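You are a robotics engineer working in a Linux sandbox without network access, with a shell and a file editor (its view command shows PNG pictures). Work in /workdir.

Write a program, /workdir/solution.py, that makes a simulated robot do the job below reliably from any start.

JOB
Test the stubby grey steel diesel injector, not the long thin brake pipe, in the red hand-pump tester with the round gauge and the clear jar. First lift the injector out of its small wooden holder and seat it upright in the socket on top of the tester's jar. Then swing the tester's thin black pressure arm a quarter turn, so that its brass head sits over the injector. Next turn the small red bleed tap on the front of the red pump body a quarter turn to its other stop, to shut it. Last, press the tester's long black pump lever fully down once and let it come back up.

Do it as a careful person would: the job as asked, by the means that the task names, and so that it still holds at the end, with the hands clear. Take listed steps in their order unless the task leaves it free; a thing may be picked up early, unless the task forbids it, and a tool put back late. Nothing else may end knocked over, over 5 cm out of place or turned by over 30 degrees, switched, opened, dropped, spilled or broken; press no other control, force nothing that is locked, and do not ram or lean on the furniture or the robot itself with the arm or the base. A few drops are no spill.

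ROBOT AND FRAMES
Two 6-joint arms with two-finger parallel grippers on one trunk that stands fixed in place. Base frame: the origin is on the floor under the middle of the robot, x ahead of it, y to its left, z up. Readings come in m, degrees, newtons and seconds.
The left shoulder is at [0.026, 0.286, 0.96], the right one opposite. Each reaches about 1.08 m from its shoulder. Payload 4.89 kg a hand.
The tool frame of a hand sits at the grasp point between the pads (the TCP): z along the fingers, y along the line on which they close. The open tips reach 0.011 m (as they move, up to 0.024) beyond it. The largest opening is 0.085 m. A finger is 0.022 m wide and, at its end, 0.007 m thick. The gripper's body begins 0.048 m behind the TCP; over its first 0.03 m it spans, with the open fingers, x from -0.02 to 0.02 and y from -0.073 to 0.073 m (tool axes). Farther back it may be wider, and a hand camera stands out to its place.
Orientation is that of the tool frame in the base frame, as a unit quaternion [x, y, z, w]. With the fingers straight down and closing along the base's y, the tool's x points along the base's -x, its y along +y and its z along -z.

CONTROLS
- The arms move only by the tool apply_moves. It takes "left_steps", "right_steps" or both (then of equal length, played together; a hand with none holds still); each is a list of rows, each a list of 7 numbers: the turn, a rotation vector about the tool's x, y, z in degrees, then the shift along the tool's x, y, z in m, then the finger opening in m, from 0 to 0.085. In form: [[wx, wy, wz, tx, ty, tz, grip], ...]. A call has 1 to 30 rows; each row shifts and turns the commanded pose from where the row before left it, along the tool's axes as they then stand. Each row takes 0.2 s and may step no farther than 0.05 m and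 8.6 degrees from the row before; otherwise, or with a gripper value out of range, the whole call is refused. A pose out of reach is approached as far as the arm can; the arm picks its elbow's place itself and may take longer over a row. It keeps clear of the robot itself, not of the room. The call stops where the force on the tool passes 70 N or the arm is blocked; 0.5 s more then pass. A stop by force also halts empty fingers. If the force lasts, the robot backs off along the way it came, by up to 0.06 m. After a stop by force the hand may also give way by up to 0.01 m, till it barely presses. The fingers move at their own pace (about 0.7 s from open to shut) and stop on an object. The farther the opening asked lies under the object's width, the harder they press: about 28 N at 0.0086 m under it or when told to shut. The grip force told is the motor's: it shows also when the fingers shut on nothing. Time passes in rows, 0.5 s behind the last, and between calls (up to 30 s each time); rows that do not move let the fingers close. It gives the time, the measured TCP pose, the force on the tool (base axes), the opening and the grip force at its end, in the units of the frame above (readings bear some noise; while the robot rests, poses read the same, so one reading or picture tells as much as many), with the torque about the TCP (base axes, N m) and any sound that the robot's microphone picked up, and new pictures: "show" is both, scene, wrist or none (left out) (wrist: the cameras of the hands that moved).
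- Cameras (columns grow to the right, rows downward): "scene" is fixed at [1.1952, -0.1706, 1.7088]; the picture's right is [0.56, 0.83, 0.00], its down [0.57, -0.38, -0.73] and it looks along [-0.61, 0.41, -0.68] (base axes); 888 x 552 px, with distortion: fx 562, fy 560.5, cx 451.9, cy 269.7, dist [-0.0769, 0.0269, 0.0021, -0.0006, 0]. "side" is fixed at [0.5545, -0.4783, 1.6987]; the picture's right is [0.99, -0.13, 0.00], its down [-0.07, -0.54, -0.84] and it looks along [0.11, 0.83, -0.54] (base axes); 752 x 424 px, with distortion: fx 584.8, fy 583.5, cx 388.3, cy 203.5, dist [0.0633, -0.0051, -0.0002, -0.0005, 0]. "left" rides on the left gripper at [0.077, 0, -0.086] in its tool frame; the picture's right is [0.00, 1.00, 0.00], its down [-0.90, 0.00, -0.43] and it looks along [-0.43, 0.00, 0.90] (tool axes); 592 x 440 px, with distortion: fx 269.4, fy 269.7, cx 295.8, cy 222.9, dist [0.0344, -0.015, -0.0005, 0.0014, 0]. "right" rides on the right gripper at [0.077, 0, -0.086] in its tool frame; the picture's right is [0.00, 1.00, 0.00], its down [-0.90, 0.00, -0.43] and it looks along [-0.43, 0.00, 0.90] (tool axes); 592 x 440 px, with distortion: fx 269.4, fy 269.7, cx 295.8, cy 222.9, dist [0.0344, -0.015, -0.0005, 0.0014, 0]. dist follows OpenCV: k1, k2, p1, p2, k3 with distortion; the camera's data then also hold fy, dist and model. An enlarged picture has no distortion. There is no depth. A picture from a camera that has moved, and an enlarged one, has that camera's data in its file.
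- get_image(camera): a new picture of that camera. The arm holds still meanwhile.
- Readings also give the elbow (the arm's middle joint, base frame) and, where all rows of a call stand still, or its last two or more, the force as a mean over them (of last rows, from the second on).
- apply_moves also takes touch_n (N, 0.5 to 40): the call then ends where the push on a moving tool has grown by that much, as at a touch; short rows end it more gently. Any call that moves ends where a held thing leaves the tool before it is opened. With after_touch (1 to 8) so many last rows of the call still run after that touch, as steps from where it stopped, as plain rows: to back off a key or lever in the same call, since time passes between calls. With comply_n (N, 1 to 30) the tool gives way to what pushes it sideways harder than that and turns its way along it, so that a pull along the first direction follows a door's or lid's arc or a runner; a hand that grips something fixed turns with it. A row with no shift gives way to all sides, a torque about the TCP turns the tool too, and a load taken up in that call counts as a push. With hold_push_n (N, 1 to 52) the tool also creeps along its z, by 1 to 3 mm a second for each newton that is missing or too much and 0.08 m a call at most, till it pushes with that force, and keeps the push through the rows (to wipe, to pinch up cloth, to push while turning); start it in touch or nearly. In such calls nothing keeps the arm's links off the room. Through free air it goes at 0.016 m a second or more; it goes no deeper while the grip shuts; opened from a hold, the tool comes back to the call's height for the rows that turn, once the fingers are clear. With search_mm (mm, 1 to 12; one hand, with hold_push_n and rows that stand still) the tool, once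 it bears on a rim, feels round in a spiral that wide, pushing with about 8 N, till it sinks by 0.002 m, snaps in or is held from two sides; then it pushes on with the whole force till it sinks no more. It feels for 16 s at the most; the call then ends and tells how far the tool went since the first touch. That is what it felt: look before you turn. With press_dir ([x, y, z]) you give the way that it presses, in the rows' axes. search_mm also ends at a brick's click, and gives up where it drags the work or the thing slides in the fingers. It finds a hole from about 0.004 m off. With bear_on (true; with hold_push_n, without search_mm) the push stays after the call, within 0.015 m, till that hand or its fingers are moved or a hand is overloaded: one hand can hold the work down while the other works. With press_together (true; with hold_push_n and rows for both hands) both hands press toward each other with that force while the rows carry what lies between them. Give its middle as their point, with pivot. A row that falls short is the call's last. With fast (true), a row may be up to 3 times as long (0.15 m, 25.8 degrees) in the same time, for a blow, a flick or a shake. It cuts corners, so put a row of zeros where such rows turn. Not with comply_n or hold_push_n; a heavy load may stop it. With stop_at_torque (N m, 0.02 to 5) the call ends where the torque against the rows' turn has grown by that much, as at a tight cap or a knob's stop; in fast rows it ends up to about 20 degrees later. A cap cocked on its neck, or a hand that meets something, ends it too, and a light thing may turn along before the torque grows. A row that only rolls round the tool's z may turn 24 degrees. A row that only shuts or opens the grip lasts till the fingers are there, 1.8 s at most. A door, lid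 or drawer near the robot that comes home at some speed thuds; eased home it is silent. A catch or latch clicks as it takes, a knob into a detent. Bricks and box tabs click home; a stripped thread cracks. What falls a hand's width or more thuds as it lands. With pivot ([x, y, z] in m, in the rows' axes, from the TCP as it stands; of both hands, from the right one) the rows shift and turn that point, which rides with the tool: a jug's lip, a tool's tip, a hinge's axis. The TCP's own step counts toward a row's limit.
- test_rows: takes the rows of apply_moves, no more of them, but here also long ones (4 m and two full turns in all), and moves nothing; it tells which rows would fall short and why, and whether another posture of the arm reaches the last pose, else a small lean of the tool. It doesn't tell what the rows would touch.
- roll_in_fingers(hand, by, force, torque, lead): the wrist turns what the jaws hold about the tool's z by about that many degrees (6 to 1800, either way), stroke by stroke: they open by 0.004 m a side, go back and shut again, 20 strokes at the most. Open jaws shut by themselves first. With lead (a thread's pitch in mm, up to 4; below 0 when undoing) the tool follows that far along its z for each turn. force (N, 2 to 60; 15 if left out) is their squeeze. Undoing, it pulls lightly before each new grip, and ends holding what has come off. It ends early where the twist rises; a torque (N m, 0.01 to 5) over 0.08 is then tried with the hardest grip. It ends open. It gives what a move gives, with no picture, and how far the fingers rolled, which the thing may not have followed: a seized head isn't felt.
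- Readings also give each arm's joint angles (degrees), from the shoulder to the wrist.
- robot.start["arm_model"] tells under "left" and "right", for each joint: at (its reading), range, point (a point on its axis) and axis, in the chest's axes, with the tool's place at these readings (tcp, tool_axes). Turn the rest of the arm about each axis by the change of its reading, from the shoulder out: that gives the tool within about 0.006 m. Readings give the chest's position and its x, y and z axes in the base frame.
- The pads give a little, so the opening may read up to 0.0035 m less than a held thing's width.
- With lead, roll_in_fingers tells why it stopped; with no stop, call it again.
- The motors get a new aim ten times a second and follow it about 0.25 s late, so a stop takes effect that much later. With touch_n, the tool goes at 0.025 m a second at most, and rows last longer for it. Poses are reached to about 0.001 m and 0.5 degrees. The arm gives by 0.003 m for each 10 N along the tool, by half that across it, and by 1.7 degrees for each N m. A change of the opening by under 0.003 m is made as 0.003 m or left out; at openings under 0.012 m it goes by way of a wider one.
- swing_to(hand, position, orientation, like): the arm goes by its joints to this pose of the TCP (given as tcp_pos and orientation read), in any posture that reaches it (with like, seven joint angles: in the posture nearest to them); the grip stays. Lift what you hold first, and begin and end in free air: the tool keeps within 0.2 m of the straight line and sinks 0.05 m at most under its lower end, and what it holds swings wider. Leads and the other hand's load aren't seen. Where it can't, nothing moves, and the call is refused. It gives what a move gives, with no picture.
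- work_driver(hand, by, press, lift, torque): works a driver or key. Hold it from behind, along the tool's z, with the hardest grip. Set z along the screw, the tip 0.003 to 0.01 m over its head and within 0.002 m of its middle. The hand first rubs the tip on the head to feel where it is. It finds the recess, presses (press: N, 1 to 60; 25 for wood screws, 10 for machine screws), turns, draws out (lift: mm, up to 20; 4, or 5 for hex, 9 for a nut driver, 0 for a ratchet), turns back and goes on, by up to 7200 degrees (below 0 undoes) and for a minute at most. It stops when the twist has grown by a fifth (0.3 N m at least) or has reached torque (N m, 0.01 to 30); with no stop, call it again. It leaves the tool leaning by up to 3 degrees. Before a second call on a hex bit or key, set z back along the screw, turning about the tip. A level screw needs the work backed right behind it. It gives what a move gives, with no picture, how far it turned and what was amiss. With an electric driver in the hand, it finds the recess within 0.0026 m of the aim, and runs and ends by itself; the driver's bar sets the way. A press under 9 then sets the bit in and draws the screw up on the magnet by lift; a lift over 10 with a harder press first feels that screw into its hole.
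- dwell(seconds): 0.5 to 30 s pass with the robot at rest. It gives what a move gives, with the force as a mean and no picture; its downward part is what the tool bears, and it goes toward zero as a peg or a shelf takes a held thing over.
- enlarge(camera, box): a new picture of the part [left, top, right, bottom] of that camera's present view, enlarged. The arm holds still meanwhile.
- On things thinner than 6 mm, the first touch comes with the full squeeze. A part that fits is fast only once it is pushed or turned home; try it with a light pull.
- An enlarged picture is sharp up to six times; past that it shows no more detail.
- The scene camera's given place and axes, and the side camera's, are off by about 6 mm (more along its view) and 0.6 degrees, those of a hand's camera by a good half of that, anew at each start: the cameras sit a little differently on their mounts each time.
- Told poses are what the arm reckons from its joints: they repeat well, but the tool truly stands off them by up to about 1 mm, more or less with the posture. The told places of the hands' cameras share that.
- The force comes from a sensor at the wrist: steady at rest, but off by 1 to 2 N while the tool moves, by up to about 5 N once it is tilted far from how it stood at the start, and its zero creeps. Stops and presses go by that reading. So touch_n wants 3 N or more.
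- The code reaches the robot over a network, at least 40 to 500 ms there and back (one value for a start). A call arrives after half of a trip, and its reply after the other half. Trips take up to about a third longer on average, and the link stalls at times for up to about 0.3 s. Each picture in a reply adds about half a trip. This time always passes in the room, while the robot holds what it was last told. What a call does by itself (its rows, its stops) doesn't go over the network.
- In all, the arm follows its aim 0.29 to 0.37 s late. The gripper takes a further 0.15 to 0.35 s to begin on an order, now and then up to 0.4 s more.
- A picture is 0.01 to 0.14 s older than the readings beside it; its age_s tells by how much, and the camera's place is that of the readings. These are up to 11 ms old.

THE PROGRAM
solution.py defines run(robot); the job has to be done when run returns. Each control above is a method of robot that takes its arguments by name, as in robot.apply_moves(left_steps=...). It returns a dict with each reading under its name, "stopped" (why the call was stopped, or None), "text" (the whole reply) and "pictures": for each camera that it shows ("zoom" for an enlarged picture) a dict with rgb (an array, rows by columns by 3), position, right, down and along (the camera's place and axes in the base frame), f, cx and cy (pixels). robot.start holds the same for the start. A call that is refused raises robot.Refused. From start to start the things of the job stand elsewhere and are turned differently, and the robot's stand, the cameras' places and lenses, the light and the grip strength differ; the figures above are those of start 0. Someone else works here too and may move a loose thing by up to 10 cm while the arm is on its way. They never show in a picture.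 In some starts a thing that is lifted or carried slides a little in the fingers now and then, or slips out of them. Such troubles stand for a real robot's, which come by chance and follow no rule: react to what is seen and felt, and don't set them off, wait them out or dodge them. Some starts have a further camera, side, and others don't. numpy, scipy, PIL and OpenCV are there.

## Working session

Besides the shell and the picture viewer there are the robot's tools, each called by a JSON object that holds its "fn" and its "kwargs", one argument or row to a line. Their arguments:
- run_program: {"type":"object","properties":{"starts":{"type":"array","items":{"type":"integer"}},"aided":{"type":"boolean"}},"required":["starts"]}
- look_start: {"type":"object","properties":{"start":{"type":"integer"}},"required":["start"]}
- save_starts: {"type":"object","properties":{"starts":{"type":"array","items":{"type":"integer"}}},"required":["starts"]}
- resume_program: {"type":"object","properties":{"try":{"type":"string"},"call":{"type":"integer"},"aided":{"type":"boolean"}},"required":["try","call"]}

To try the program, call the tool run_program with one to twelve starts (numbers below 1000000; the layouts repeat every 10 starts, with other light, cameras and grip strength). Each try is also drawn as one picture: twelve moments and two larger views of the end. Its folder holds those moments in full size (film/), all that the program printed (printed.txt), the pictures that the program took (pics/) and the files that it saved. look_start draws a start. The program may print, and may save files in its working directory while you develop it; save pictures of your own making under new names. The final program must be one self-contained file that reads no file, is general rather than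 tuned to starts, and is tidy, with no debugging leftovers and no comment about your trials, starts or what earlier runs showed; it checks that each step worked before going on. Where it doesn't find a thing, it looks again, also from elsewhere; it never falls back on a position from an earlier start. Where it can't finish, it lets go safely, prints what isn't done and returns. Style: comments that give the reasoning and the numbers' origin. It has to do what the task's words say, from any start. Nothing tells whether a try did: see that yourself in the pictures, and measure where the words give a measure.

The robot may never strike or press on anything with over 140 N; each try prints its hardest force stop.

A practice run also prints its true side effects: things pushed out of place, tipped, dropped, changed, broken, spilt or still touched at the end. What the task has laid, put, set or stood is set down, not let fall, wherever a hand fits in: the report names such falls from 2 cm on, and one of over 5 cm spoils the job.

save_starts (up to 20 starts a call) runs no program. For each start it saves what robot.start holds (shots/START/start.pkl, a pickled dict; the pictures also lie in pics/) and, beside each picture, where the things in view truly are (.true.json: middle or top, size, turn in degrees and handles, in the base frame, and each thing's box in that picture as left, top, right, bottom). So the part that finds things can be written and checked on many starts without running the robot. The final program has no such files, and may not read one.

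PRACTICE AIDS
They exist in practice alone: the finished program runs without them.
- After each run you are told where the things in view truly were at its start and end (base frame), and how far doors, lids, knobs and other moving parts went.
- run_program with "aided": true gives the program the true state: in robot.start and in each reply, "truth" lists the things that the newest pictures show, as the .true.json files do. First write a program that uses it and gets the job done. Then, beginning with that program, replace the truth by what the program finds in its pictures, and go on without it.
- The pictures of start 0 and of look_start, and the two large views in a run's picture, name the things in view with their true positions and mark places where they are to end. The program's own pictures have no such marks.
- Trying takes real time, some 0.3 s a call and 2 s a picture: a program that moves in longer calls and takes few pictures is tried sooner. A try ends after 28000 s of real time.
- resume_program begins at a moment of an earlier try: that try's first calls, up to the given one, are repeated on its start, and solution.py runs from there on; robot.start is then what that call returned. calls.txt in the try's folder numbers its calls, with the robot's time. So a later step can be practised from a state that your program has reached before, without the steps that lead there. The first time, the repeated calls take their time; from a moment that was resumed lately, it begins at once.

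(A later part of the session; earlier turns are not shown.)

```bash
cd /workdir && cat src/b_see.py
```

```text
# -------------------------------------------------------------------- seeing

def tone(rgb):
    """Log brightness and two log colour contrasts, so that light and cast become offsets."""
    r, g, b = np.moveaxis(np.log(np.asarray(rgb, np.float32) + 25), -1, 0)
    return np.stack([(r + g + b) / 3, 1.5 * (r - g), 1.5 * (g - b)], -1)


def sample(image, pixels):
    pixels = pixels.astype(np.float32)
    return cv2.remap(image, pixels[..., 0], pixels[..., 1], cv2.INTER_LINEAR,
                     borderMode=cv2.BORDER_REPLICATE)


class Mount:
    """How far a camera sits off its told place: a rotation vector (radians) and a shift."""

    def __init__(self, on_hand):
        self.shift, self.error = np.zeros(3), np.zeros(6)
        # The stated 0.6 degrees and 6 mm. On a hand it is a good half of the angle,
        # and the shift is measured on the finger pads beforehand.
        self.spread = np.repeat([0.006, 0.00003] if on_hand else [0.0105, 0.006], 3)


class View:
    """One picture with its camera; for a hand's camera also the tool's pose and opening."""

    def __init__(self, picture, mount, tool=None, opening=OPEN):
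        self.mount, self.rgb = mount, picture['rgb']
        self.told = Pose(picture['position'],
                         np.column_stack([picture[k] for k in ('right', 'down', 'along')]))
        self.focal = np.array([picture['f'], picture.get('fy', picture['f'])])
        self.middle = np.array([picture['cx'], picture['cy']])
        self.dist = np.array(picture.get('dist', np.zeros(5)), float)
        self.size = np.array(self.rgb.shape[1::-1])
        # The root brings out edges between dark things.
        self.smooth = cv2.GaussianBlur(16 * np.sqrt(self.rgb.astype(np.float32) + 8), (0, 0), 0.8)
        self.tone = tone(cv2.GaussianBlur(self.rgb, (0, 0), 1.2))
        self.hidden = np.zeros(self.rgb.shape[:2], np.uint8)
        self.tool, self.opening, self.pivot = tool, opening, np.zeros(3)
        if tool is not None:
            self.pivot = self.told.inverse() @ tool.p
            self._mask_gripper(tool, opening)

    def _mask_gripper(self, tool, opening):
        for *centre, radius in hand_balls(opening):
            local = self.pose().inverse() @ (tool @ centre)
            if unit(local)[2] > 0.5:
                pixel = self.project(tool @ centre)
                reach = self.focal[0] * (radius + 0.002) / local[2]
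                cv2.circle(self.hidden, (int(pixel[0]), int(pixel[1])), int(reach), 1, -1)

    def pose(self):
        """The corrected pose. A hand's camera turns about the TCP, which keeps the pads in place."""
        turn = Pose(self.pivot, Rotation.from_rotvec(self.mount.error[:3]).as_matrix())
        return self.told @ turn @ Pose(self.mount.shift + self.mount.error[3:] - self.pivot)

    def project(self, points):
        local = self.pose().inverse() @ points
        depth = np.maximum(local[..., 2], 1e-3)
        x, y = local[..., 0] / depth, local[..., 1] / depth
        k1, k2, p1, p2, k3 = self.dist
        r2 = np.minimum(x * x + y * y, 2.5)  # beyond the corners the polynomial would fold back
        k = 1 + r2 * (k1 + r2 * (k2 + r2 * k3))
        bent = np.stack([x * k + 2 * p1 * x * y + p2 * (r2 + 2 * x * x),
                         y * k + 2 * p2 * x * y + p1 * (r2 + 2 * y * y)], -1)
        return bent * self.focal + self.middle

    def rays(self, pixels):
        bent = (np.reshape(pixels, (-1, 1, 2)) - self.middle) / self.focal
        flat = cv2.undistortPoints(bent, np.eye(3), self.dist).reshape(-1, 2)
        return unit(np.c_[flat, np.ones(len(flat))]) @ self.pose().R.T

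    def on_level(self, pixels, height):
        eye, rays = self.pose().p, self.rays(pixels)
        return eye + rays * (height - eye[2]) / np.minimum(rays[:, 2:], -1e-3)

    def shows(self, pixels):
        """Which pixels lie inside the picture and beside the gripper."""
        inside = ((pixels > 3) & (pixels < self.size - 4)).all(-1)
        column, row = pixels[inside].astype(int).T
        inside[inside] = self.hidden[row, column] == 0
        return inside


def render(view, parts, level, cells):
    """A rough picture of parts and a border of bench: surface points, their colours,
    and which of them lie on the parts."""
    parts = [q for q in parts if q.paint]
    eye = view.pose().p
    cube = np.array(list(product((-1, 1), repeat=3)))
    corners = view.project(np.vstack([q.centre + (cube * q.half) @ q.axes.T for q in parts]))
    step = np.sqrt(np.prod(np.ptp(corners, axis=0) + 1) / cells)
    low, high = corners.min(0) - 2 * step, corners.max(0) + 2.5 * step
    grid = np.dstack(np.meshgrid(*(np.arange(a, b, step) for a, b in zip(low, high))))
    rays, points = view.rays(grid), view.on_level(grid, level)
    colours = np.tile(np.array(BENCH[0], float), (len(rays), 1))
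    depths = np.array([ray_depth(q, eye, rays) for q in parts])
    solid = np.isfinite(depths.min(0))
    for index, q in enumerate(parts):
        own = solid & (depths.argmin(0) == index)
        points[own] = eye + rays[own] * depths[index, own, None]
        local = (points[own] - q.centre) @ q.axes / q.half
        normal = local * (abs(local) > 0.9999)
        if q.round:
            normal = np.where(abs(local[:, 2:]) > 0.9999, local * Z, local * (X + Y))
        lit = np.clip(normal @ q.axes[2], 0, 1)[:, None]
        colours[own] = lit * q.paint[0] + (1 - lit) * q.paint[1]
    keep = cv2.dilate(solid.reshape(grid.shape[:2]).astype(np.uint8), np.ones((5, 5))).ravel() > 0
    return points[keep], colours[keep], solid[keep]


def correlate(view, image, points, expected, shifts):
    """For each shift of points, the correlation of image with expected, and the share seen."""
    pixels = view.project(points + shifts[:, None])
    weight = view.shows(pixels)[..., None].astype(np.float32)
    count = weight.sum(1, keepdims=True) + 1e-6
    a, b = ((v - (v * weight).sum(1, keepdims=True) / count) * weight
            for v in (np.atleast_3d(sample(image, pixels)), expected[None].astype(np.float32)))
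    aa, bb = (a * a).sum((1, 2)), (b * b).sum((1, 2))
    # A pattern with under half the expected contrast, such as a stain, is marked down.
    score = (a * b).sum((1, 2)) / np.sqrt(np.maximum(aa, bb / 4) * bb + 1e-9)
    return score, weight.mean((1, 2))


def likeness(views, parts, level, shifts, cells):
    """How well the views show parts at each shift, from -1 to 1."""
    total, seen = np.zeros(len(shifts)), np.zeros(len(shifts))
    for view in views:
        if view.shows(view.project(parts[0].centre + shifts)).any():
            points, colours, _ = render(view, parts, level, cells)
            score, share = correlate(view, view.tone, points, tone(colours), shifts)
            total, seen = total + score * share, seen + share
    return total / np.maximum(seen, max(1, len(views) / 2))


def square_of_shifts(half, step):
    span = np.arange(-half, half + step / 2, step)
    return np.array([(x, y, 0) for x in span for y in span])


def edge_samples(view, parts, screens=()):
    """The outline of parts where nothing hides it, every 4 pixels: for each point its
    part, its place on the part, its pixel and the edge's normal in the picture."""
    eye, rows = view.pose().p, []
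    for index, q in enumerate(parts):
        if q.paint:
            local, tangent = outline(q, eye, 4 * np.linalg.norm(q.centre - eye) / view.focal[0])
            rows.append(np.c_[np.full(len(local), index), local, q.centre + (local * q.half) @ q.axes.T,
                              unit((tangent * q.half) @ q.axes.T)])
    owner, local, points, tangents = np.split(np.vstack(rows), [1, 4, 7], axis=1)
    owner, pixels = owner[:, 0].astype(int), view.project(points)
    seen = view.shows(pixels)
    rays, depth = unit(points - eye), np.linalg.norm(points - eye, axis=1)
    for index, q in enumerate([*parts, *screens]):
        if q.paint:
            seen &= (ray_depth(q, eye, rays) > depth - 0.0008) | (owner == index)
    normals = unit(view.project(points + 1e-4 * tangents) - pixels)[:, ::-1] * (1, -1)
    return owner[seen], local[seen], pixels[seen], normals[seen]


def nearest_edges(view, pixels, normals, reach):
    """Offset along each normal to the likeliest edge within reach pixels, and its contrast."""
    if not len(pixels):
        return np.empty(0), np.empty(0)
    offsets = np.arange(-np.ceil(reach) - 1.5, np.ceil(reach) + 1.6, 0.5)
    line = pixels[:, None] + offsets[:, None] * normals[:, None]
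    along = normals[:, None, ::-1] * (1, -1)
    profile = np.mean([sample(view.smooth, line + s * along) for s in (-1.5, 0, 1.5)], axis=0)
    slope = np.linalg.norm(profile[:, 2:] - profile[:, :-2], axis=2)
    before, here, after, offsets = slope[:, :-2], slope[:, 1:-1], slope[:, 2:], offsets[2:-2]
    peak = (here >= before) & (here > after) & (here > 6)  # 6 lies above the grain
    best = (peak * np.sqrt(here) * np.exp(-(offsets / reach) ** 2)).argmax(1)
    before, here, after, peak = (v[np.arange(len(best)), best] for v in (before, here, after, peak))
    between = 0.25 * (before - after) / np.minimum(before - 2 * here + after, -1e-6)
    return offsets[best] + peak * between, peak * here


def in_pixels(view, parts, length):
    return length * view.focal[0] / np.linalg.norm(parts[0].centre - view.pose().p)


def support(views, parts, screens=()):
    """The share of the parts' visible outline that has an edge within 0.7 mm or a pixel."""
    hits = []
    for view in views:
        _, _, pixels, normals = edge_samples(view, parts, screens)
        near = max(1, in_pixels(view, parts, 0.0007))
        offset, contrast = nearest_edges(view, pixels, normals, 2 * near)
        hits.extend(np.minimum(contrast / 12, 1) * (abs(offset) < near))
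    return np.sum(hits) / max(len(hits), 20)


def fit(build, start, spread, views, reach, screens=(), calibrate=False):
    """The values for which the outline of build(values) lies best on the views' edges.

    Robust Gauss-Newton steps, while the search for edges narrows from reach to
    two pixels. Spread says how far each value may be expected to lie from start.
    With calibrate the cameras' mounts are solved for too.
    """
    mounts = list(dict.fromkeys(view.mount for view in views)) if calibrate else []
    count = len(start)
    prior = np.r_[start, np.zeros(6 * len(mounts))]
    spread = np.concatenate([spread, *(mount.spread for mount in mounts)])
    values = np.concatenate([start, *(mount.error for mount in mounts)]).astype(float)

    def apply(values):
        for mount, error in zip(mounts, values[count:].reshape(-1, 6)):
            mount.error = error
        return build(values[:count])

    def misses(values, matches):
        parts, result = apply(values), []
        for view, owner, local, target, normals in matches:
            centres = np.array([q.centre for q in parts])[owner]
            frames = np.array([q.axes * q.half for q in parts])[owner]
            points = centres + np.einsum('nij,nj->ni', frames, local)
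            result.append(((view.project(points) - target) * normals).sum(1))
        return np.concatenate(result)

    for length in np.r_[reach, np.geomspace(reach, 0.001, 6), 0.001]:
        parts, matches = apply(values), []
        for view in views:
            window = max(2, in_pixels(view, parts, length))
            owner, local, pixels, normals = edge_samples(view, parts, screens)
            offset, contrast = nearest_edges(view, pixels, normals, window)
            found = contrast > 0
            # Misses are counted in quarters of the window.
            matches.append((view, owner[found], local[found],
                            (pixels + offset[:, None] * normals)[found], normals[found] * 4 / window))
        miss = misses(values, matches)
        slopes = np.column_stack([(misses(values + 0.01 * nudge, matches) - miss) / 0.01
                                  for nudge in np.diag(spread)])
        step = np.zeros(len(values))
        for _ in range(4):
            weighted = slopes.T / (1 + (miss + slopes @ step) ** 2)
            step = -np.linalg.solve(weighted @ slopes + np.eye(len(values)),
                                    weighted @ miss + (values - prior) / spread)
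        values = values + step * spread
    apply(values)
    return values[:count]


def fit_pose(parts, pose, spread, views, reach, screens=(), calibrate=False):
    """Refine the pose of rigid parts. Spread: shifts along and turns about the pose's axes."""
    def varied(v):
        return pose @ Pose(v[:3], Rotation.from_rotvec(v[3:], degrees=True).as_matrix())

    return varied(fit(lambda v: placed(parts, varied(v)), np.zeros(6), spread, views, reach,
                      screens, calibrate))


def on_bench(shift, rise, turn):
    """The spread for a thing that stands level."""
    return shift, shift, rise, 0.001, 0.001, turn


def align_on_pads(views):
    """Tie a hand's camera to its tool: find the shift that puts the pads' outline
    where the pictures turn from black inside it to bright outside."""
    mount = views[0].mount
    mount.shift = np.zeros(3)
    for step in (0.0018, 0.0003):
        shifts = step * np.array(list(product(range(-8, 9), repeat=3)))
        scores = np.zeros(len(shifts))
        for view, side in product(views, (-1, 1)):
            points, outward = pad_outline(view.opening)
            points = view.tool @ (points + side * max(step / 2, 0.0003) * outward)
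            pixels = view.project(points - (shifts @ view.told.R.T)[:, None])
            scores += side * sample(view.smooth, pixels).sum((1, 2))
        mount.shift = mount.shift + shifts[scores.argmax()]


def find_tester(view):
    """The likeliest pose of the tester in one picture, and its likeness.

    Each large red patch within the arms' reach is tried as the pump, turned every way.
    """
    red = (view.tone[..., 1] - np.median(view.tone[..., 1]) > 0.75).astype(np.uint8)
    _, _, stats, centres = cv2.connectedComponentsWithStats(
        cv2.morphologyEx(red, cv2.MORPH_CLOSE, np.ones((5, 5))))
    parts = tester_parts()
    pump = next(q.centre for q in parts if q.name == 'pump')

    def best_near(spot, headings, shifts):
        found = []
        for heading in headings:
            pose = Pose(spot, rot(Z, heading)) @ Pose(-pump)
            scores = likeness([view], placed(parts, pose), BENCH_HEIGHT, shifts, 1200)
            found.append((scores.max(), heading, pose.shifted(shifts[scores.argmax()])))
        return max(found, key=lambda entry: entry[0])

    best = 0, None
    for index in 1 + np.argsort(-stats[1:, cv2.CC_STAT_AREA])[:12]:
        spot = view.on_level(centres[index], BENCH_HEIGHT + pump[2])[0]
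        pixel_size = np.linalg.norm(spot - view.pose().p) / view.focal[0]
        # Of the pump's faces, about 100 cm2 in sight, a tenth must show.
        if np.hypot(*spot[:2]) < 1.5 and 0.001 < stats[index, cv2.CC_STAT_AREA] * pixel_size ** 2 < 0.05:
            _, heading, pose = best_near(spot, range(0, 360, 15), square_of_shifts(0.045, 0.015))
            score, _, pose = best_near(pose @ pump, heading + np.arange(-9, 10, 3),
                                       square_of_shifts(0.016, 0.004))
            if score > best[0]:
                best = score, pose
    return best


def peaks(spots, scores, count):
    """Indices of the best scores whose spots lie at least 25 mm apart."""
    scores, chosen = scores.copy(), []
    for _ in range(count):
        chosen.append(scores.argmax())
        scores[np.linalg.norm(spots - spots[chosen[-1]], axis=1) < 0.025] = -np.inf
    return chosen


def bench_tiles(tester):
    """Middles of 12 cm tiles that cover the bench round the tester as far as an arm reaches."""
    return [tester @ (x, y, 0) for x, y in product(np.arange(-0.36, 0.25, 0.12), np.arange(-0.24, 0.61, 0.12))]


def find_holder(views, tester):
    """The likeliest pose of the holder with the injector in it, and its likeness.

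    The injector in its cup looks the same from all sides, so that is swept over the
    bench first. The whole holder, with its wide cups, then tells it from the brake
    pipe's, whose cups are half as wide.
    """
    level, shifts = tester.p[2], square_of_shifts(0.06, 0.005)
    core = [post('holder', 0, 0, -HOLDER_TOP, 0, 0.027, WOOD), HOLDER[1], *INJECTOR]
    tiles = [tile + HOLDER_TOP * Z for tile in bench_tiles(tester)]
    spots = np.vstack([tile + shifts for tile in tiles])
    scores = np.concatenate([likeness(views, placed(core, Pose(tile)), level, shifts, 160) for tile in tiles])
    found, shifts = [], square_of_shifts(0.006, 0.003)
    for index, heading in product(peaks(spots, scores, 6), range(0, 360, 15)):
        pose = Pose(spots[index], tester.R @ rot(Z, heading))
        scores = likeness(views, placed(HOLDER + INJECTOR, pose), level, shifts, 500)
        found.append((scores.max(), pose.shifted(shifts[scores.argmax()])))
    return max(found, key=lambda entry: entry[0])
```

```bash
cd /workdir && cat src/c_arm.py src/d_job.py
```

```text
# -------------------------------------------------------------------- moving

class Arm:
    """One arm: its kinematics, its readings and the pose it was last sent to."""

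    def __init__(self, robot, hand):
        self.robot, self.hand, self.reply = robot, hand, robot.start
        self.model = {key: np.array(value, float) for key, value in robot.start['arm_model'][hand].items()}
        self.chest = Pose(robot.start['chest position'], np.transpose(robot.start['chest axes']))
        self.aim, self.opening = self.pose(), OPEN

    def read(self, name):
        return np.array(self.reply[f'{self.hand}_{name}'], float)

    def pose(self):
        return Pose(self.read('tcp_pos'), Rotation.from_quat(self.read('orientation')).as_matrix())

    def forward(self, joints):
        """The tool's pose, and a point on and the direction of each joint's axis."""
        turns = Rotation.from_rotvec(self.model['axis'] * (joints - self.model['at'])[:, None], degrees=True)
        frame, points, axes = self.chest, [], []
        for point, axis, turn in zip(self.model['point'], self.model['axis'], turns.as_matrix()):
            points.append(frame @ point)
            axes.append(frame.R @ axis)
            frame = frame @ Pose(point - turn @ point, turn)
        return frame @ Pose(self.model['tcp'], self.model['tool_axes'].T), np.array(points), np.array(axes)

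    def joints_for(self, goal):
        """Joint angles for a tool pose with the elbow as it is now; None if out of reach."""
        joints = self.read('joint angles')
        low, high = self.model['range'].T
        for _ in range(60):
            pose, points, axes = self.forward(joints)
            # Damped least squares; a radian counts as 0.3 m.
            miss = np.r_[goal.p - pose.p, 0.3 * Rotation.from_matrix(goal.R @ pose.R.T).as_rotvec()]
            if np.linalg.norm(miss) < 0.0003:
                # A nearly straight elbow or a wrist at its limit would leave no room to correct.
                return joints if joints[3] > 10 and low[6] + 4 < joints[6] < high[6] - 4 else None
            slopes = np.r_[np.cross(axes, pose.p - points).T, 0.3 * axes.T]
            step = np.degrees(slopes.T @ np.linalg.solve(slopes @ slopes.T + 1e-4 * np.eye(6), miss))
            joints = joints + step * min(1, 20 / abs(step).max())
            joints = np.r_[np.clip(joints, low, high)[:6], (joints[6] + 180) % 360 - 180]
        return None

    def clearance(self, postures, obstacles, opening, load=()):
        """The least gap between the obstacles and the hand, its load or the links beyond the elbow."""
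        carried, balls = np.vstack([hand_balls(opening), *load]), []
        for joints in postures:
            pose, points, _ = self.forward(joints)
            balls.append(np.c_[pose @ carried[:, :3], carried[:, 3]])
            balls.extend(string_of_balls(a, b, 0.06) for a, b in zip(points[3:], points[4:]))
        balls = np.vstack(balls)
        return min((distance_to(q, balls[:, :3]) - balls[:, 3]).min() for q in obstacles)

    def move(self, poses, step=0.01, **options):
        """Go through poses on straight lines, in rows of at most step. Tells why it stopped early."""
        rows = []
        for goal in poses:
            for pose in self.aim.steps_to(goal, step, 7):
                change = self.aim.inverse() @ pose
                turn = Rotation.from_matrix(change.R).as_rotvec(degrees=True)
                rows.append(np.r_[turn, change.p, self.opening].tolist())
                self.aim = pose
        for first in range(0, len(rows), 30):
            self.reply = self.robot.apply_moves(**{f'{self.hand}_steps': rows[first:first + 30]}, **options)
            if self.reply['stopped']:
                self.aim = self.pose()
                break
        return self.reply['stopped']

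    def grip(self, opening):
        self.opening = opening
        self.move([self.aim])

    def travel(self, goal, obstacles, load=(), step=0.035):
        """Go to goal through free air, by the lowest of a few routes that is clear.

        The legs are laid out in joint angles, so the wrist never winds past its limit.
        """
        here, routes = self.pose(), []
        for rise in (None, 0, 0.04, 0.08, 0.14, 0.2):
            above = [] if rise is None else [
                end.shifted((max(here.p[2], goal.p[2]) + rise - end.p[2]) * Z) for end in (here, goal)]
            stops = [self.read('joint angles'), *map(self.joints_for, [*above, goal])]
            if all(joints is not None for joints in stops):
                postures = np.vstack([np.linspace(a, b, int(abs(a - b).max() / 5) + 2)[1:]
                                      for a, b in zip(stops, stops[1:])])
                gap = self.clearance(postures, obstacles, self.read('grip_width'), load)
                routes.append((min(gap, 0.02) - 0.002 * len(routes), gap, postures))
        if not routes:
            raise NotDone('a pose is out of reach')
        _, gap, postures = max(routes, key=lambda route: route[0])
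        if gap < 0.002:
            raise NotDone('there is no clear way for the hand')
        stopped = self.move([self.forward(joints)[0] for joints in postures[:-1]] + [goal], step)
        if np.linalg.norm(self.aim.p - self.pose().p) > 0.002:
            # Nothing pushes on the hand here, so the difference is left over from an earlier stop.
            self.aim = self.pose()
            stopped = self.move([goal])
        if not stopped and np.linalg.norm(goal.p - self.pose().p) > 0.006:
            raise NotDone('the hand fell short of its goal')
        return stopped


# ------------------------------------------------------------------- the job

# Hand poses in the tester's frame from which its camera sees the tester with the bench
# before it. They differ enough in direction to show how the camera is turned on its mount.
OVERVIEW = Pose((-0.22, 0.03, 0.37), tool_axes(-10, 10))
CLOSE_VIEW = Pose((-0.1, 0, 0.27), tool_axes(30, 35))

GRASP_OPENING = 0.06
HEAD_LIFT = 0.006
FORCE_LIMIT = 58  # N: above the 40 N that a handle may take, below the robot's own stop at 70 N


def grasp_on_injector(spin, slant, roll, bite):
    """A grasp of the hexagon, in the injector's frame. The pads reach past its axis by bite,
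    and end 28 mm above its foot, which is 4 mm clear of the rim of cup and socket."""
    sin, cos = np.sin(np.radians(slant)), np.cos(np.radians(slant))
    tip = tip_reach(2 * HEX_RADIUS)
    place = (bite - tip * sin - PAD_HALF_WIDTH * cos, 0, 0.028 + tip * cos + PAD_HALF_WIDTH * sin)
    return Pose(R=rot(Z, spin)) @ Pose(place, tool_axes(0, slant, roll))


def pushing(control, axes, edge, spot, distance):
    """Hand poses that push a handle with the shut fingers, by its angle and the gap to it.

    An edge of the fingers (a tool axis) lies across the handle, with spot (a tool
    point) at that distance from the pivot."""
    corners = np.array(list(product((-PAD_HALF_WIDTH, PAD_HALF_WIDTH), (-PAD_THICKNESS, PAD_THICKNESS),
                                    (0, tip_reach(0))))) - spot

    def pose_at(angle, gap=0):
        normal = unit(np.cross(axes @ edge, control.direction(angle)))
        normal *= np.sign(normal @ control.onward(angle))
        standoff = control.radius + (corners @ axes.T @ normal).max() + gap
        return Pose(control.point(angle, distance) - standoff * normal - axes @ spot, axes)

    return pose_at


# The tilts bring the far pressure arm within reach and keep the knuckles off the lever at the tap.
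PUSH_ARM = pushing(PRESSURE_ARM, tool_axes(-10, 46), Z, (0.011, 0.007, 0.004), 0.092)
PUSH_TAP = pushing(TAP, tool_axes(35, 55), Z, (0.011, 0, 0.012), 0.036)
PUSH_LEVER = pushing(LEVER, tool_axes(0, 20, 90), X, (0, 0, 0.024), 0.21)


def carrying_head(angle, lift, gap=0):
    """The open hand astride the pressure arm: one pad lies against the arm's side,
    and that pad's sloping edge holds the rim of the brass head up by lift."""
    head = Pose(PRESSURE_ARM.point(angle, HEAD_AT) + (lift - HEAD_DROP) * Z, rot(Z, 90 - angle))
    rim = (-np.sqrt(HEAD_RADIUS ** 2 - PRESSURE_ARM.radius ** 2), -PRESSURE_ARM.radius - gap, 0)
    return head @ Pose(rim, tool_axes(0, 48)) @ Pose((PAD_HALF_WIDTH, OPEN / 2, 0))


class Job:
    def __init__(self, robot):
        self.robot = robot
        self.arms = {hand: Arm(robot, hand) for hand in ('left', 'right')}
        self.mounts = {name: Mount(name in self.arms) for name in {*robot.start['pictures'], *self.arms}}
        self.fixed_cameras = sorted(set(self.mounts) - set(self.arms))
        self.arm = self.tester = self.holder = self.injector = self.held = None
        self.angles = {PRESSURE_ARM.name: 0, TAP.name: 0, LEVER.name: 0}

    # Looking

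    def as_view(self, camera, picture):
        arm = self.arms.get(camera)
        if arm:
            return View(picture, self.mounts[camera], arm.pose(), arm.read('grip_width'))
        return View(picture, self.mounts[camera])

    def look(self, camera=None):
        camera = camera or self.arm.hand
        if camera in self.arms:  # a picture is older than its readings, so the hand must be at rest
            self.arms[camera].reply = self.robot.dwell(seconds=0.5)
        return self.as_view(camera, self.robot.get_image(camera=camera)['pictures'][camera])

    def look_closely(self, point, radius, camera=None):
        """An enlarged view of the ball round point."""
        camera = camera or self.arm.hand
        view = self.look(camera)
        half = radius * view.focal[0] / (view.pose().inverse() @ point)[2]
        middle = np.clip(view.project(point), 0, view.size)
        corners = np.clip([middle - half, middle + half], 0, view.size)
        reply = self.robot.enlarge(camera=camera, box=corners.astype(int).ravel().tolist())
        return self.as_view(camera, reply['pictures']['zoom'])

    def tester_now(self):
        return placed(tester_parts(*self.angles.values()), self.tester)

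    def obstacles(self):
        things = [(SURROUNDINGS, self.tester), (HOLDER, self.holder), (INJECTOR, self.injector)]
        return self.tester_now() + [q for parts, pose in things if pose for q in placed(parts, pose)]

    def travel(self, goal):
        if self.arm.travel(goal, self.obstacles()):
            raise NotDone('the hand met something on its way')

    def first_views(self):
        """Views in which to seek the tester: the fixed cameras', then the hands', turned about."""
        yield from (self.as_view(name, self.robot.start['pictures'][name]) for name in self.fixed_cameras)
        yield from map(self.look, self.fixed_cameras)
        for arm in self.arms.values():
            home = arm.pose()
            for heading in (0, 35, -35):
                arm.move([Pose(home.p + (0.1, 0, 0.08), tool_axes(heading, 50))], 0.03)
                view = self.look(arm.hand)
                arm.move([home], 0.03)
                yield view

    def choose_arm(self):
        """The arm that reaches the far poses and faces the tester's front most squarely."""
        far = [self.tester @ pose for pose in (OVERVIEW, CLOSE_VIEW, PUSH_ARM(0, 0.01), PUSH_LEVER(0, 0.01))]
        able = [arm for arm in self.arms.values() if all(arm.joints_for(pose) is not None for pose in far)]
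        if not able:
            raise NotDone('neither arm reaches the tester')
        return min(able, key=lambda arm: angle_between(
            self.tester.p - arm.chest @ arm.model['point'][0], self.tester.R[:, 0]))

    def survey(self):
        for view in self.first_views():
            _, guess = find_tester(view)
            if guess:
                self.tester = fit_pose(tester_parts(), guess, on_bench(0.02, 0.0001, 5), [view], 0.012)
                if support([view], self.tester_now()) > 0.45:
                    break
        else:
            raise NotDone('the tester is not in sight')
        self.arm, views = self.choose_arm(), []
        for pose in (OVERVIEW, CLOSE_VIEW):
            self.travel(self.tester @ pose)
            views.append(self.look())
        align_on_pads(views)
        shifts = square_of_shifts(0.04, 0.004)
        scores = likeness(views, self.tester_now(), self.tester.p[2], shifts, 1500)
        self.tester = fit_pose(tester_parts(), self.tester.shifted(shifts[scores.argmax()]),
                               on_bench(0.01, 0.005, 2), views, 0.008, calibrate=True)
        dbg('tester', self.tester.p, heading_of(self.tester.R[:, 0]), support(views, self.tester_now()))
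        if support(views, self.tester_now()) < 0.45:
            raise NotDone('the tester does not look from close by as it should')

    def find_injector(self):
        self.travel(self.tester @ OVERVIEW)
        _, guess = find_holder([self.look()], self.tester)
        view = self.look_closely(guess @ (0, -CUP_SPACING / 2, 0.02), 0.08)
        found = []
        for pose in (guess, guess @ Pose((0, -CUP_SPACING, 0), rot(Z, 180))):
            pose = fit_pose(HOLDER + INJECTOR, pose, on_bench(0.01, 0.0003, 10), [view], 0.006)
            found.append((support([view], placed(INJECTOR, pose), placed(HOLDER, pose)), pose))
        dbg('holder', [(s, p.p) for s, p in found])
        self.holder = self.injector = max(found, key=lambda entry: entry[0])[1]

    def pick_up(self):
        arm = self.arm
        grasp = Pose(self.injector.p, self.tester.R) @ grasp_on_injector(0, 30, 0, 0.021)
        self.travel(grasp.shifted(0.065 * Z))
        arm.grip(GRASP_OPENING)
        view = self.look()
        pose = fit_pose(HOLDER + INJECTOR, self.holder, on_bench(0.005, 0.0003, 5), [view], 0.004)
        dbg('close', pose.p, support([view], placed(HOLDER + INJECTOR, pose)))
        self.holder = self.injector = pose
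        grasp = Pose(self.injector.p, self.tester.R) @ grasp_on_injector(0, 30, 0, 0.021)
        if arm.move([grasp.shifted(0.055 * Z), grasp], touch_n=5):
            raise NotDone('touch')
        view = self.look()
        dbg('at', support([view], placed(HOLDER + INJECTOR, pose)))
        arm.grip(0)
        self.held, self.injector = arm.pose().inverse() @ Pose(pose.p, self.tester.R), None
        arm.move([arm.aim.shifted(0.04 * Z)])

    def holds(self):
        return 0.015 < self.arm.read('grip_width') < 0.032

    def measure_held(self):
        if not self.holds():
            raise NotDone('lost')
        tool = self.arm.pose()
        view = self.look_closely(tool @ (self.held @ (0, 0, 0.04)), 0.055)
        pose = view.tool @ self.held
        new = fit_pose(INJECTOR[:-1], pose, [.003, .002, .003, 1, 5, 1e-3], [view], 0.004, placed(INJECTOR[-1:], pose))
        d = pose.inverse() @ new
        dbg('held', d.p * 1e3, Rotation.from_matrix(d.R).as_rotvec(degrees=True),
            support([view], placed(INJECTOR[:-1], new), placed(INJECTOR[-1:], new)))

    def seat(self):
        arm = self.arm
        load = [string_of_balls(self.held @ (0, 0, 0.012), self.held @ (0, 0, 0.07), HEX_RADIUS)]

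        def tool_for(height):
            return self.tester @ Pose(height * Z) @ self.held.inverse()

        self.measure_held()
        arm.travel(tool_for(SOCKET_RIM + 0.025), self.obstacles(), load, 0.02)
        self.measure_held()
        arm.move([tool_for(SOCKET_RIM + 0.006)])
        arm.move([tool_for(SOCKET_FLOOR - 0.004)], 0.003, touch_n=6)
        foot = self.tester.inverse() @ arm.pose() @ self.held
        dbg('foot', foot.p)
        if foot.p[2] > SOCKET_FLOOR + 0.004:
            raise NotDone('not in')
        arm.grip(0.05)
        self.held, self.injector = None, self.tester @ Pose(SOCKET_FLOOR * Z)
        arm.move([arm.aim.backed(0.06).shifted(0.02 * Z)], 0.02)
        self.check_seated()

    def check_seated(self):
        view = self.look_closely(self.injector @ (0, 0, 0.05), 0.05)
        screens = self.tester_now() + placed(INJECTOR[-1:], self.injector)
        new = fit_pose(INJECTOR[:-1], self.injector, [.001, .001, .001, 5, 5, 1e-3], [view], 0.004, screens)
        d = self.injector.inverse() @ new
        dbg('seated', d.p * 1e3, Rotation.from_matrix(d.R).as_rotvec(degrees=True),
            support([view], placed(INJECTOR[:-1], new), screens))

    def seat_injector(self):
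        self.survey()
        self.find_injector()
        self.pick_up()
        self.seat()

    # The controls

    def follow(self, poses, step=0.01):
        """Move through poses given in the tester's frame."""
        if self.arm.move([self.tester @ pose for pose in poses], step):
            raise NotDone('the hand was stopped by too great a force')

    def reach_in(self, pose, opening):
        """Bring the fingers to pose along their own length."""
        self.arm.grip(opening)
        self.travel(self.tester @ pose.backed(0.05))
        self.follow([pose])

    def drive(self, poses):
        """Follow poses against a handle's resistance.

        The arm yields some 0.4 mm for each newton. So that a stiff handle does not turn
        the fingers aside, the aim leads by what the arm last yielded.
        """
        for first in range(0, len(poses), 3):
            if np.linalg.norm(self.arm.read('ft_force')) > FORCE_LIMIT:
                raise NotDone('a handle does not give way')
            yielded = (self.arm.aim.p - self.arm.pose().p) @ self.tester.R
            self.follow([pose.shifted(yielded) for pose in poses[first:first + 3]], 0.006)
            dbg('  drive', yielded * 1e3, ((self.tester.inverse() @ self.arm.pose()).p - poses[first:first + 3][-1].p) * 1e3, self.arm.read('ft_force') @ self.tester.R)

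    def press_home(self, control, end):
        """Ease a handle against its stop, near the pose end: there 3 mm more aim gain under 1 mm."""
        arm, onward = self.arm, self.tester.R @ control.onward(control.travel)
        for _ in range(8):
            before = arm.pose().p
            if np.linalg.norm(arm.read('ft_force')) > FORCE_LIMIT or arm.move([arm.aim.shifted(0.003 * onward)], 0.001):
                break
            dbg(control.name, (arm.pose().p - before) @ onward * 1e3, (arm.pose().p - self.tester @ end.p) @ self.tester.R * 1e3, arm.read('ft_force') @ self.tester.R)
            if (arm.pose().p - before) @ onward < 0.001 and (self.tester @ end.p - arm.pose().p) @ onward < 0.005:
                return
        raise NotDone(f'the {control.name} did not come to its stop')

    def read_angle(self, control):
        """The control's angle as the hand's camera sees it."""
        middle = control.point(control.travel / 2, control.grip[1] / 2)
        view = self.look_closely(self.tester @ middle, 0.9 * control.grip[1])
        others = [q for q in self.tester_now() if q.name not in (control.name, 'head')]

        def build(values):
            return placed(control.parts(values[0], 0.005, BLACK)[1:], self.tester)

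        angles = [fit(build, [start], [5], [view], 0.005, others)[0] for start in np.linspace(0, control.travel, 13)]
        scores = [support([view], build([angle]), others) for angle in angles]
        dbg('angle', control.name, np.round(angles), np.round(scores, 2))
        self.angles[control.name] = angles[np.argmax(scores)]
        return self.angles[control.name]

    def swing_arm(self):
        self.reach_in(PUSH_ARM(0, 0.01), 0)
        self.drive([PUSH_ARM(angle) for angle in np.linspace(0, 55, 15)])
        self.follow([PUSH_ARM(55, 0.008), PUSH_ARM(55, 0.008).backed(0.04).shifted(0.01 * Z)])
        self.angles[PRESSURE_ARM.name] = 55
        self.arm.grip(OPEN)
        self.travel(self.tester @ CLOSE_VIEW)
        angle = self.read_angle(PRESSURE_ARM)
        self.reach_in(carrying_head(angle, -0.004, 0.002), OPEN)
        self.drive([carrying_head(angle, lift, 0.002) for lift in np.minimum(np.arange(1, 10) * 0.002, HEAD_LIFT)])
        self.drive([carrying_head(a, HEAD_LIFT) for a in np.linspace(angle, 90, 15)])
        self.press_home(PRESSURE_ARM, carrying_head(90, HEAD_LIFT))
        low = carrying_head(90, -0.003, 0.002)
        self.follow([carrying_head(90, HEAD_LIFT, 0.002), low], 0.003)
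        self.follow([low.backed(0.06)])
        self.angles[PRESSURE_ARM.name] = 90
        self.check_seated()
        self.travel(self.tester @ CLOSE_VIEW)
        self.read_angle(PRESSURE_ARM)

    def shut_tap(self):
        self.reach_in(PUSH_TAP(0, 0.008), 0)
        self.drive([PUSH_TAP(angle) for angle in np.linspace(0, 90, 15)])
        self.press_home(TAP, PUSH_TAP(90))
        self.follow([PUSH_TAP(90, 0.006), PUSH_TAP(90, 0.006).backed(0.05)])
        self.angles[TAP.name] = 90
        self.travel(self.tester @ CLOSE_VIEW)
        self.read_angle(TAP)

    def pump(self):
        self.reach_in(PUSH_LEVER(0, 0.008), 0)
        stroke = [PUSH_LEVER(angle) for angle in np.linspace(0, LEVER.travel, 18)]
        self.drive(stroke)
        self.press_home(LEVER, stroke[-1])
        self.follow([*stroke[::-1], PUSH_LEVER(0, 0.008), PUSH_LEVER(0, 0.008).backed(0.05)])
        self.travel(self.tester @ OVERVIEW)
        self.arm.grip(OPEN)
        self.read_angle(LEVER)


def run(robot):
    job = Job(robot)
    for step in (job.seat_injector, job.swing_arm, job.shut_tap, job.pump):
        step()
```

```bash
cd /workdir && cat dev/wrap.py dev/drop.py dev/lib.py
```

```text
# ===== development wrapper (not part of the final program)
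import pickle, traceback
np.set_printoptions(precision=4, suppress=True, linewidth=200)
_LOG = []
def dbg(*a):
    _LOG.append(' '.join(str(round(float(x), 4) if isinstance(x, float) else x) for x in a))
_run = run
_VIEWS = []
_as_view = Job.as_view
def _rec_view(self, camera, picture):
    v = _as_view(self, camera, picture)
    f = lambda p: (p.p, p.R) if p else None
    _VIEWS.append(dict(camera=camera, picture=picture, tool=f(v.tool), opening=v.opening, mount=(v.mount.shift, v.mount.error),
                       where=[s.name for s in traceback.extract_stack()[-5:-1]], tester=f(self.tester), holder=f(self.holder),
                       held=f(self.held), injector=f(self.injector), angles=dict(self.angles), n=_Spy.n))
    _Spy.job = self
    return v
Job.as_view = _rec_view
class _Spy:
    n = 0
    job = None
    def __init__(s, robot): s.r = robot; s.start = robot.start; s.Refused = robot.Refused; s.fmax = 0; s.calls = []
    def __getattr__(s, name):
        def call(**kw):
            if 'inject' in globals(): inject(s, name, kw)
            r = getattr(s.r, name)(**kw); _Spy.n += 1
            if name == 'apply_moves':
                h = 'left' if 'left_steps' in kw else 'right'
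                s.fmax = max(s.fmax, np.linalg.norm(r[h + '_ft_force']))
                snd = [l for l in r['text'].splitlines() if 'sound' in l or 'heard' in l or 'microph' in l]
                s.calls.append(f"{_Spy.n} t={r['time']} rows={len(kw[h + '_steps'])} {r[h + '_tcp_pos']} F={r[h + '_ft_force']} w={r[h + '_grip_width']} {r['stopped'] or ''} {snd or ''}")
                if snd or (r['stopped'] and 'as much as was asked' not in r['stopped']): dbg('!!', s.calls[-1])
                s.t = r['time']
            if r.get('truth'):
                s.calls.append('   truth ' + str([(t['name'][-6:], t.get('now')) if 'now' in t else (t.get('centre'), t.get('tilt'), t.get('yaw')) for t in r['truth'] if 'injector' in t['name'] or ('tester' in t['name'] and 'now' in t)]))
            return r
        return call
def run(robot):
    spy = _Spy(robot)
    try:
        _run(spy)
    except Exception:
        dbg('EXC', traceback.format_exc()); print(_LOG[-1][-300:])
    dbg('fmax', spy.fmax, 'time', spy.t, 'calls', _Spy.n)
    open('log.txt', 'w').write('\n'.join(_LOG) + '\n'); open('moves.txt', 'w').write('\n'.join(spy.calls) + '\n')
    pickle.dump(_VIEWS, open('views.pkl', 'wb'))
def _run(robot):
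    job = Job(robot); job.survey(); job.find_injector(); job.pick_up(); arm = job.arm
    rng = np.random.default_rng(int(robot.start['pictures']['scene']['f'] * 10))
    job.measure_held()
    load = [string_of_balls(job.held @ (0, 0, 0.012), job.held @ (0, 0, 0.07), HEX_RADIUS)]
    home = arm.aim; over = job.tester @ Pose(0.15 * Z) @ job.held.inverse()
    arm.travel(over, job.obstacles(), load, 0.02)
    if job.holds():
        job.measure_held()
        s = rng.uniform(0, .9); p = home.p + s * (over.p - home.p) + np.r_[rng.normal(0, .008, 2), 0]
        p[2] = over.p[2] if s > .3 else rng.uniform(home.p[2], over.p[2])
        arm.move([Pose(np.r_[p[:2], over.p[2]], over.R), Pose(p, rot(np.r_[rng.normal(size=2), 0], rng.uniform(0, 8)) @ over.R)], .02)
        dbg('drop', s, job.tester.inverse() @ p)
    arm.grip(OPEN); job.held = None
    for pose in (CLOSE_VIEW, OVERVIEW):
        job.travel(job.tester @ pose); job.look()
    for c in job.fixed_cameras: job.look(c)
    t = [t for t in robot.apply_moves(**{arm.hand + '_steps': [[0] * 6 + [OPEN]]}, show='both')['truth'] if 'injector' in t['name']]
    if t:
        dbg('TRUE', t[0], job.tester.inverse() @ t[0]['centre'])
        job.look_closely(np.array(t[0]['centre']), .07)
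import os; os.environ['OMP_NUM_THREADS']='1';os.environ['OPENBLAS_NUM_THREADS']='1'
import pickle,json,time,glob,sys
for f in sorted(glob.glob('/workdir/src/*.py')): exec(compile(open(f).read(),f,'exec'))
np.set_printoptions(precision=2,suppress=True,linewidth=170)
def true_tester(things):
    T={t['name']:t for t in things};h=T['diesel nozzle tester holder'];R=rot(Z,h['yaw']+90)
    o=[np.array(h['top'])-.1*Z]
    for n,p in(('pressure pipe',(.06,0,.2)),('bleed tap',(-.072,.13,.09)),('pump lever',(.02,.195,.1))):
        if 'diesel nozzle tester '+n in T:o.append(T['diesel nozzle tester '+n]['pivot']-R@p)
    return Pose(np.mean(o,0),R),np.array(T['diesel injector']['centre'])-.04*Z
def shot(i):
    s=pickle.load(open(f'/workdir/shots/{i}/start.pkl','rb'));return (s,*true_tester(json.load(open(f'/workdir/shots/{i}/pics/000_scene.true.json'))['things']))
def err(true,pose):
    d=true.inverse()@pose;return np.r_[d.p*1e3,Rotation.from_matrix(d.R).as_rotvec(degrees=True)]
def draw(view,parts,scale=1.5,pads=False,mask=False):
    _,_,uv,n=edge_samples(view,parts);rgb=view.rgb.copy()
    if pads: uv=np.r_[uv,view.project(view.tool@pad_outline(view.opening)[0])]
    if mask: rgb[view.hidden>0,2]=120
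    im=cv2.resize(rgb,None,fx=scale,fy=scale,interpolation=cv2.INTER_CUBIC)[...,::-1].copy()
    for u in uv: cv2.circle(im,tuple(np.round((u+.5)*scale-.5).astype(int)),1,(0,255,0),-1)
    return im
def hview(S,k,m):
    p,R,w=S[k]['tcp'];return View(S[k],m,Pose(p,R),w)
def mont(ims,c,out='/tmp/m1.png'):
    ims=list(ims);h=max(i.shape[0] for i in ims);w=max(i.shape[1] for i in ims)
    ims=[np.pad(i,((0,h-i.shape[0]),(0,w-i.shape[1]),(0,0))) for i in ims]
    while len(ims)%c: ims.append(ims[0]*0)
    cv2.imwrite(out,np.vstack([np.hstack(ims[i:i+c]) for i in range(0,len(ims),c)]))
def load7(i):
    S=pickle.load(open(f'/workdir/runs/007_start{i}/e.pkl','rb'));M=pickle.load(open('/workdir/dev/mounts.pkl','rb'))[i]
    m=Mount(True);m.shift,m.error=M[:2];return S,m,Pose(M[2],M[3])
def tfoot(S,k):
    return np.array([t for t in S[k]['truth'] if t['name']=='diesel injector'][0]['centre'])-.04*Z
def dbg(*a): print(*a)
def views(run):
    out=[]
    for d in pickle.load(open(f'/workdir/runs/{run}/views.pkl','rb')):
        m=Mount(d['tool'] is not None);m.shift,m.error=d['mount'];P=lambda k:Pose(*d[k]) if d[k] else None
        v=View(d['picture'],m,P('tool'),d['opening']);v.where=d['where'];v.zoom='dist' not in d['picture'];v.n=d['n'];v.camera=d['camera']
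        v.tester,v.holder,v.held,v.injector,v.angles=P('tester'),P('holder'),P('held'),P('injector'),d['angles'];out.append(v)
    return out
```

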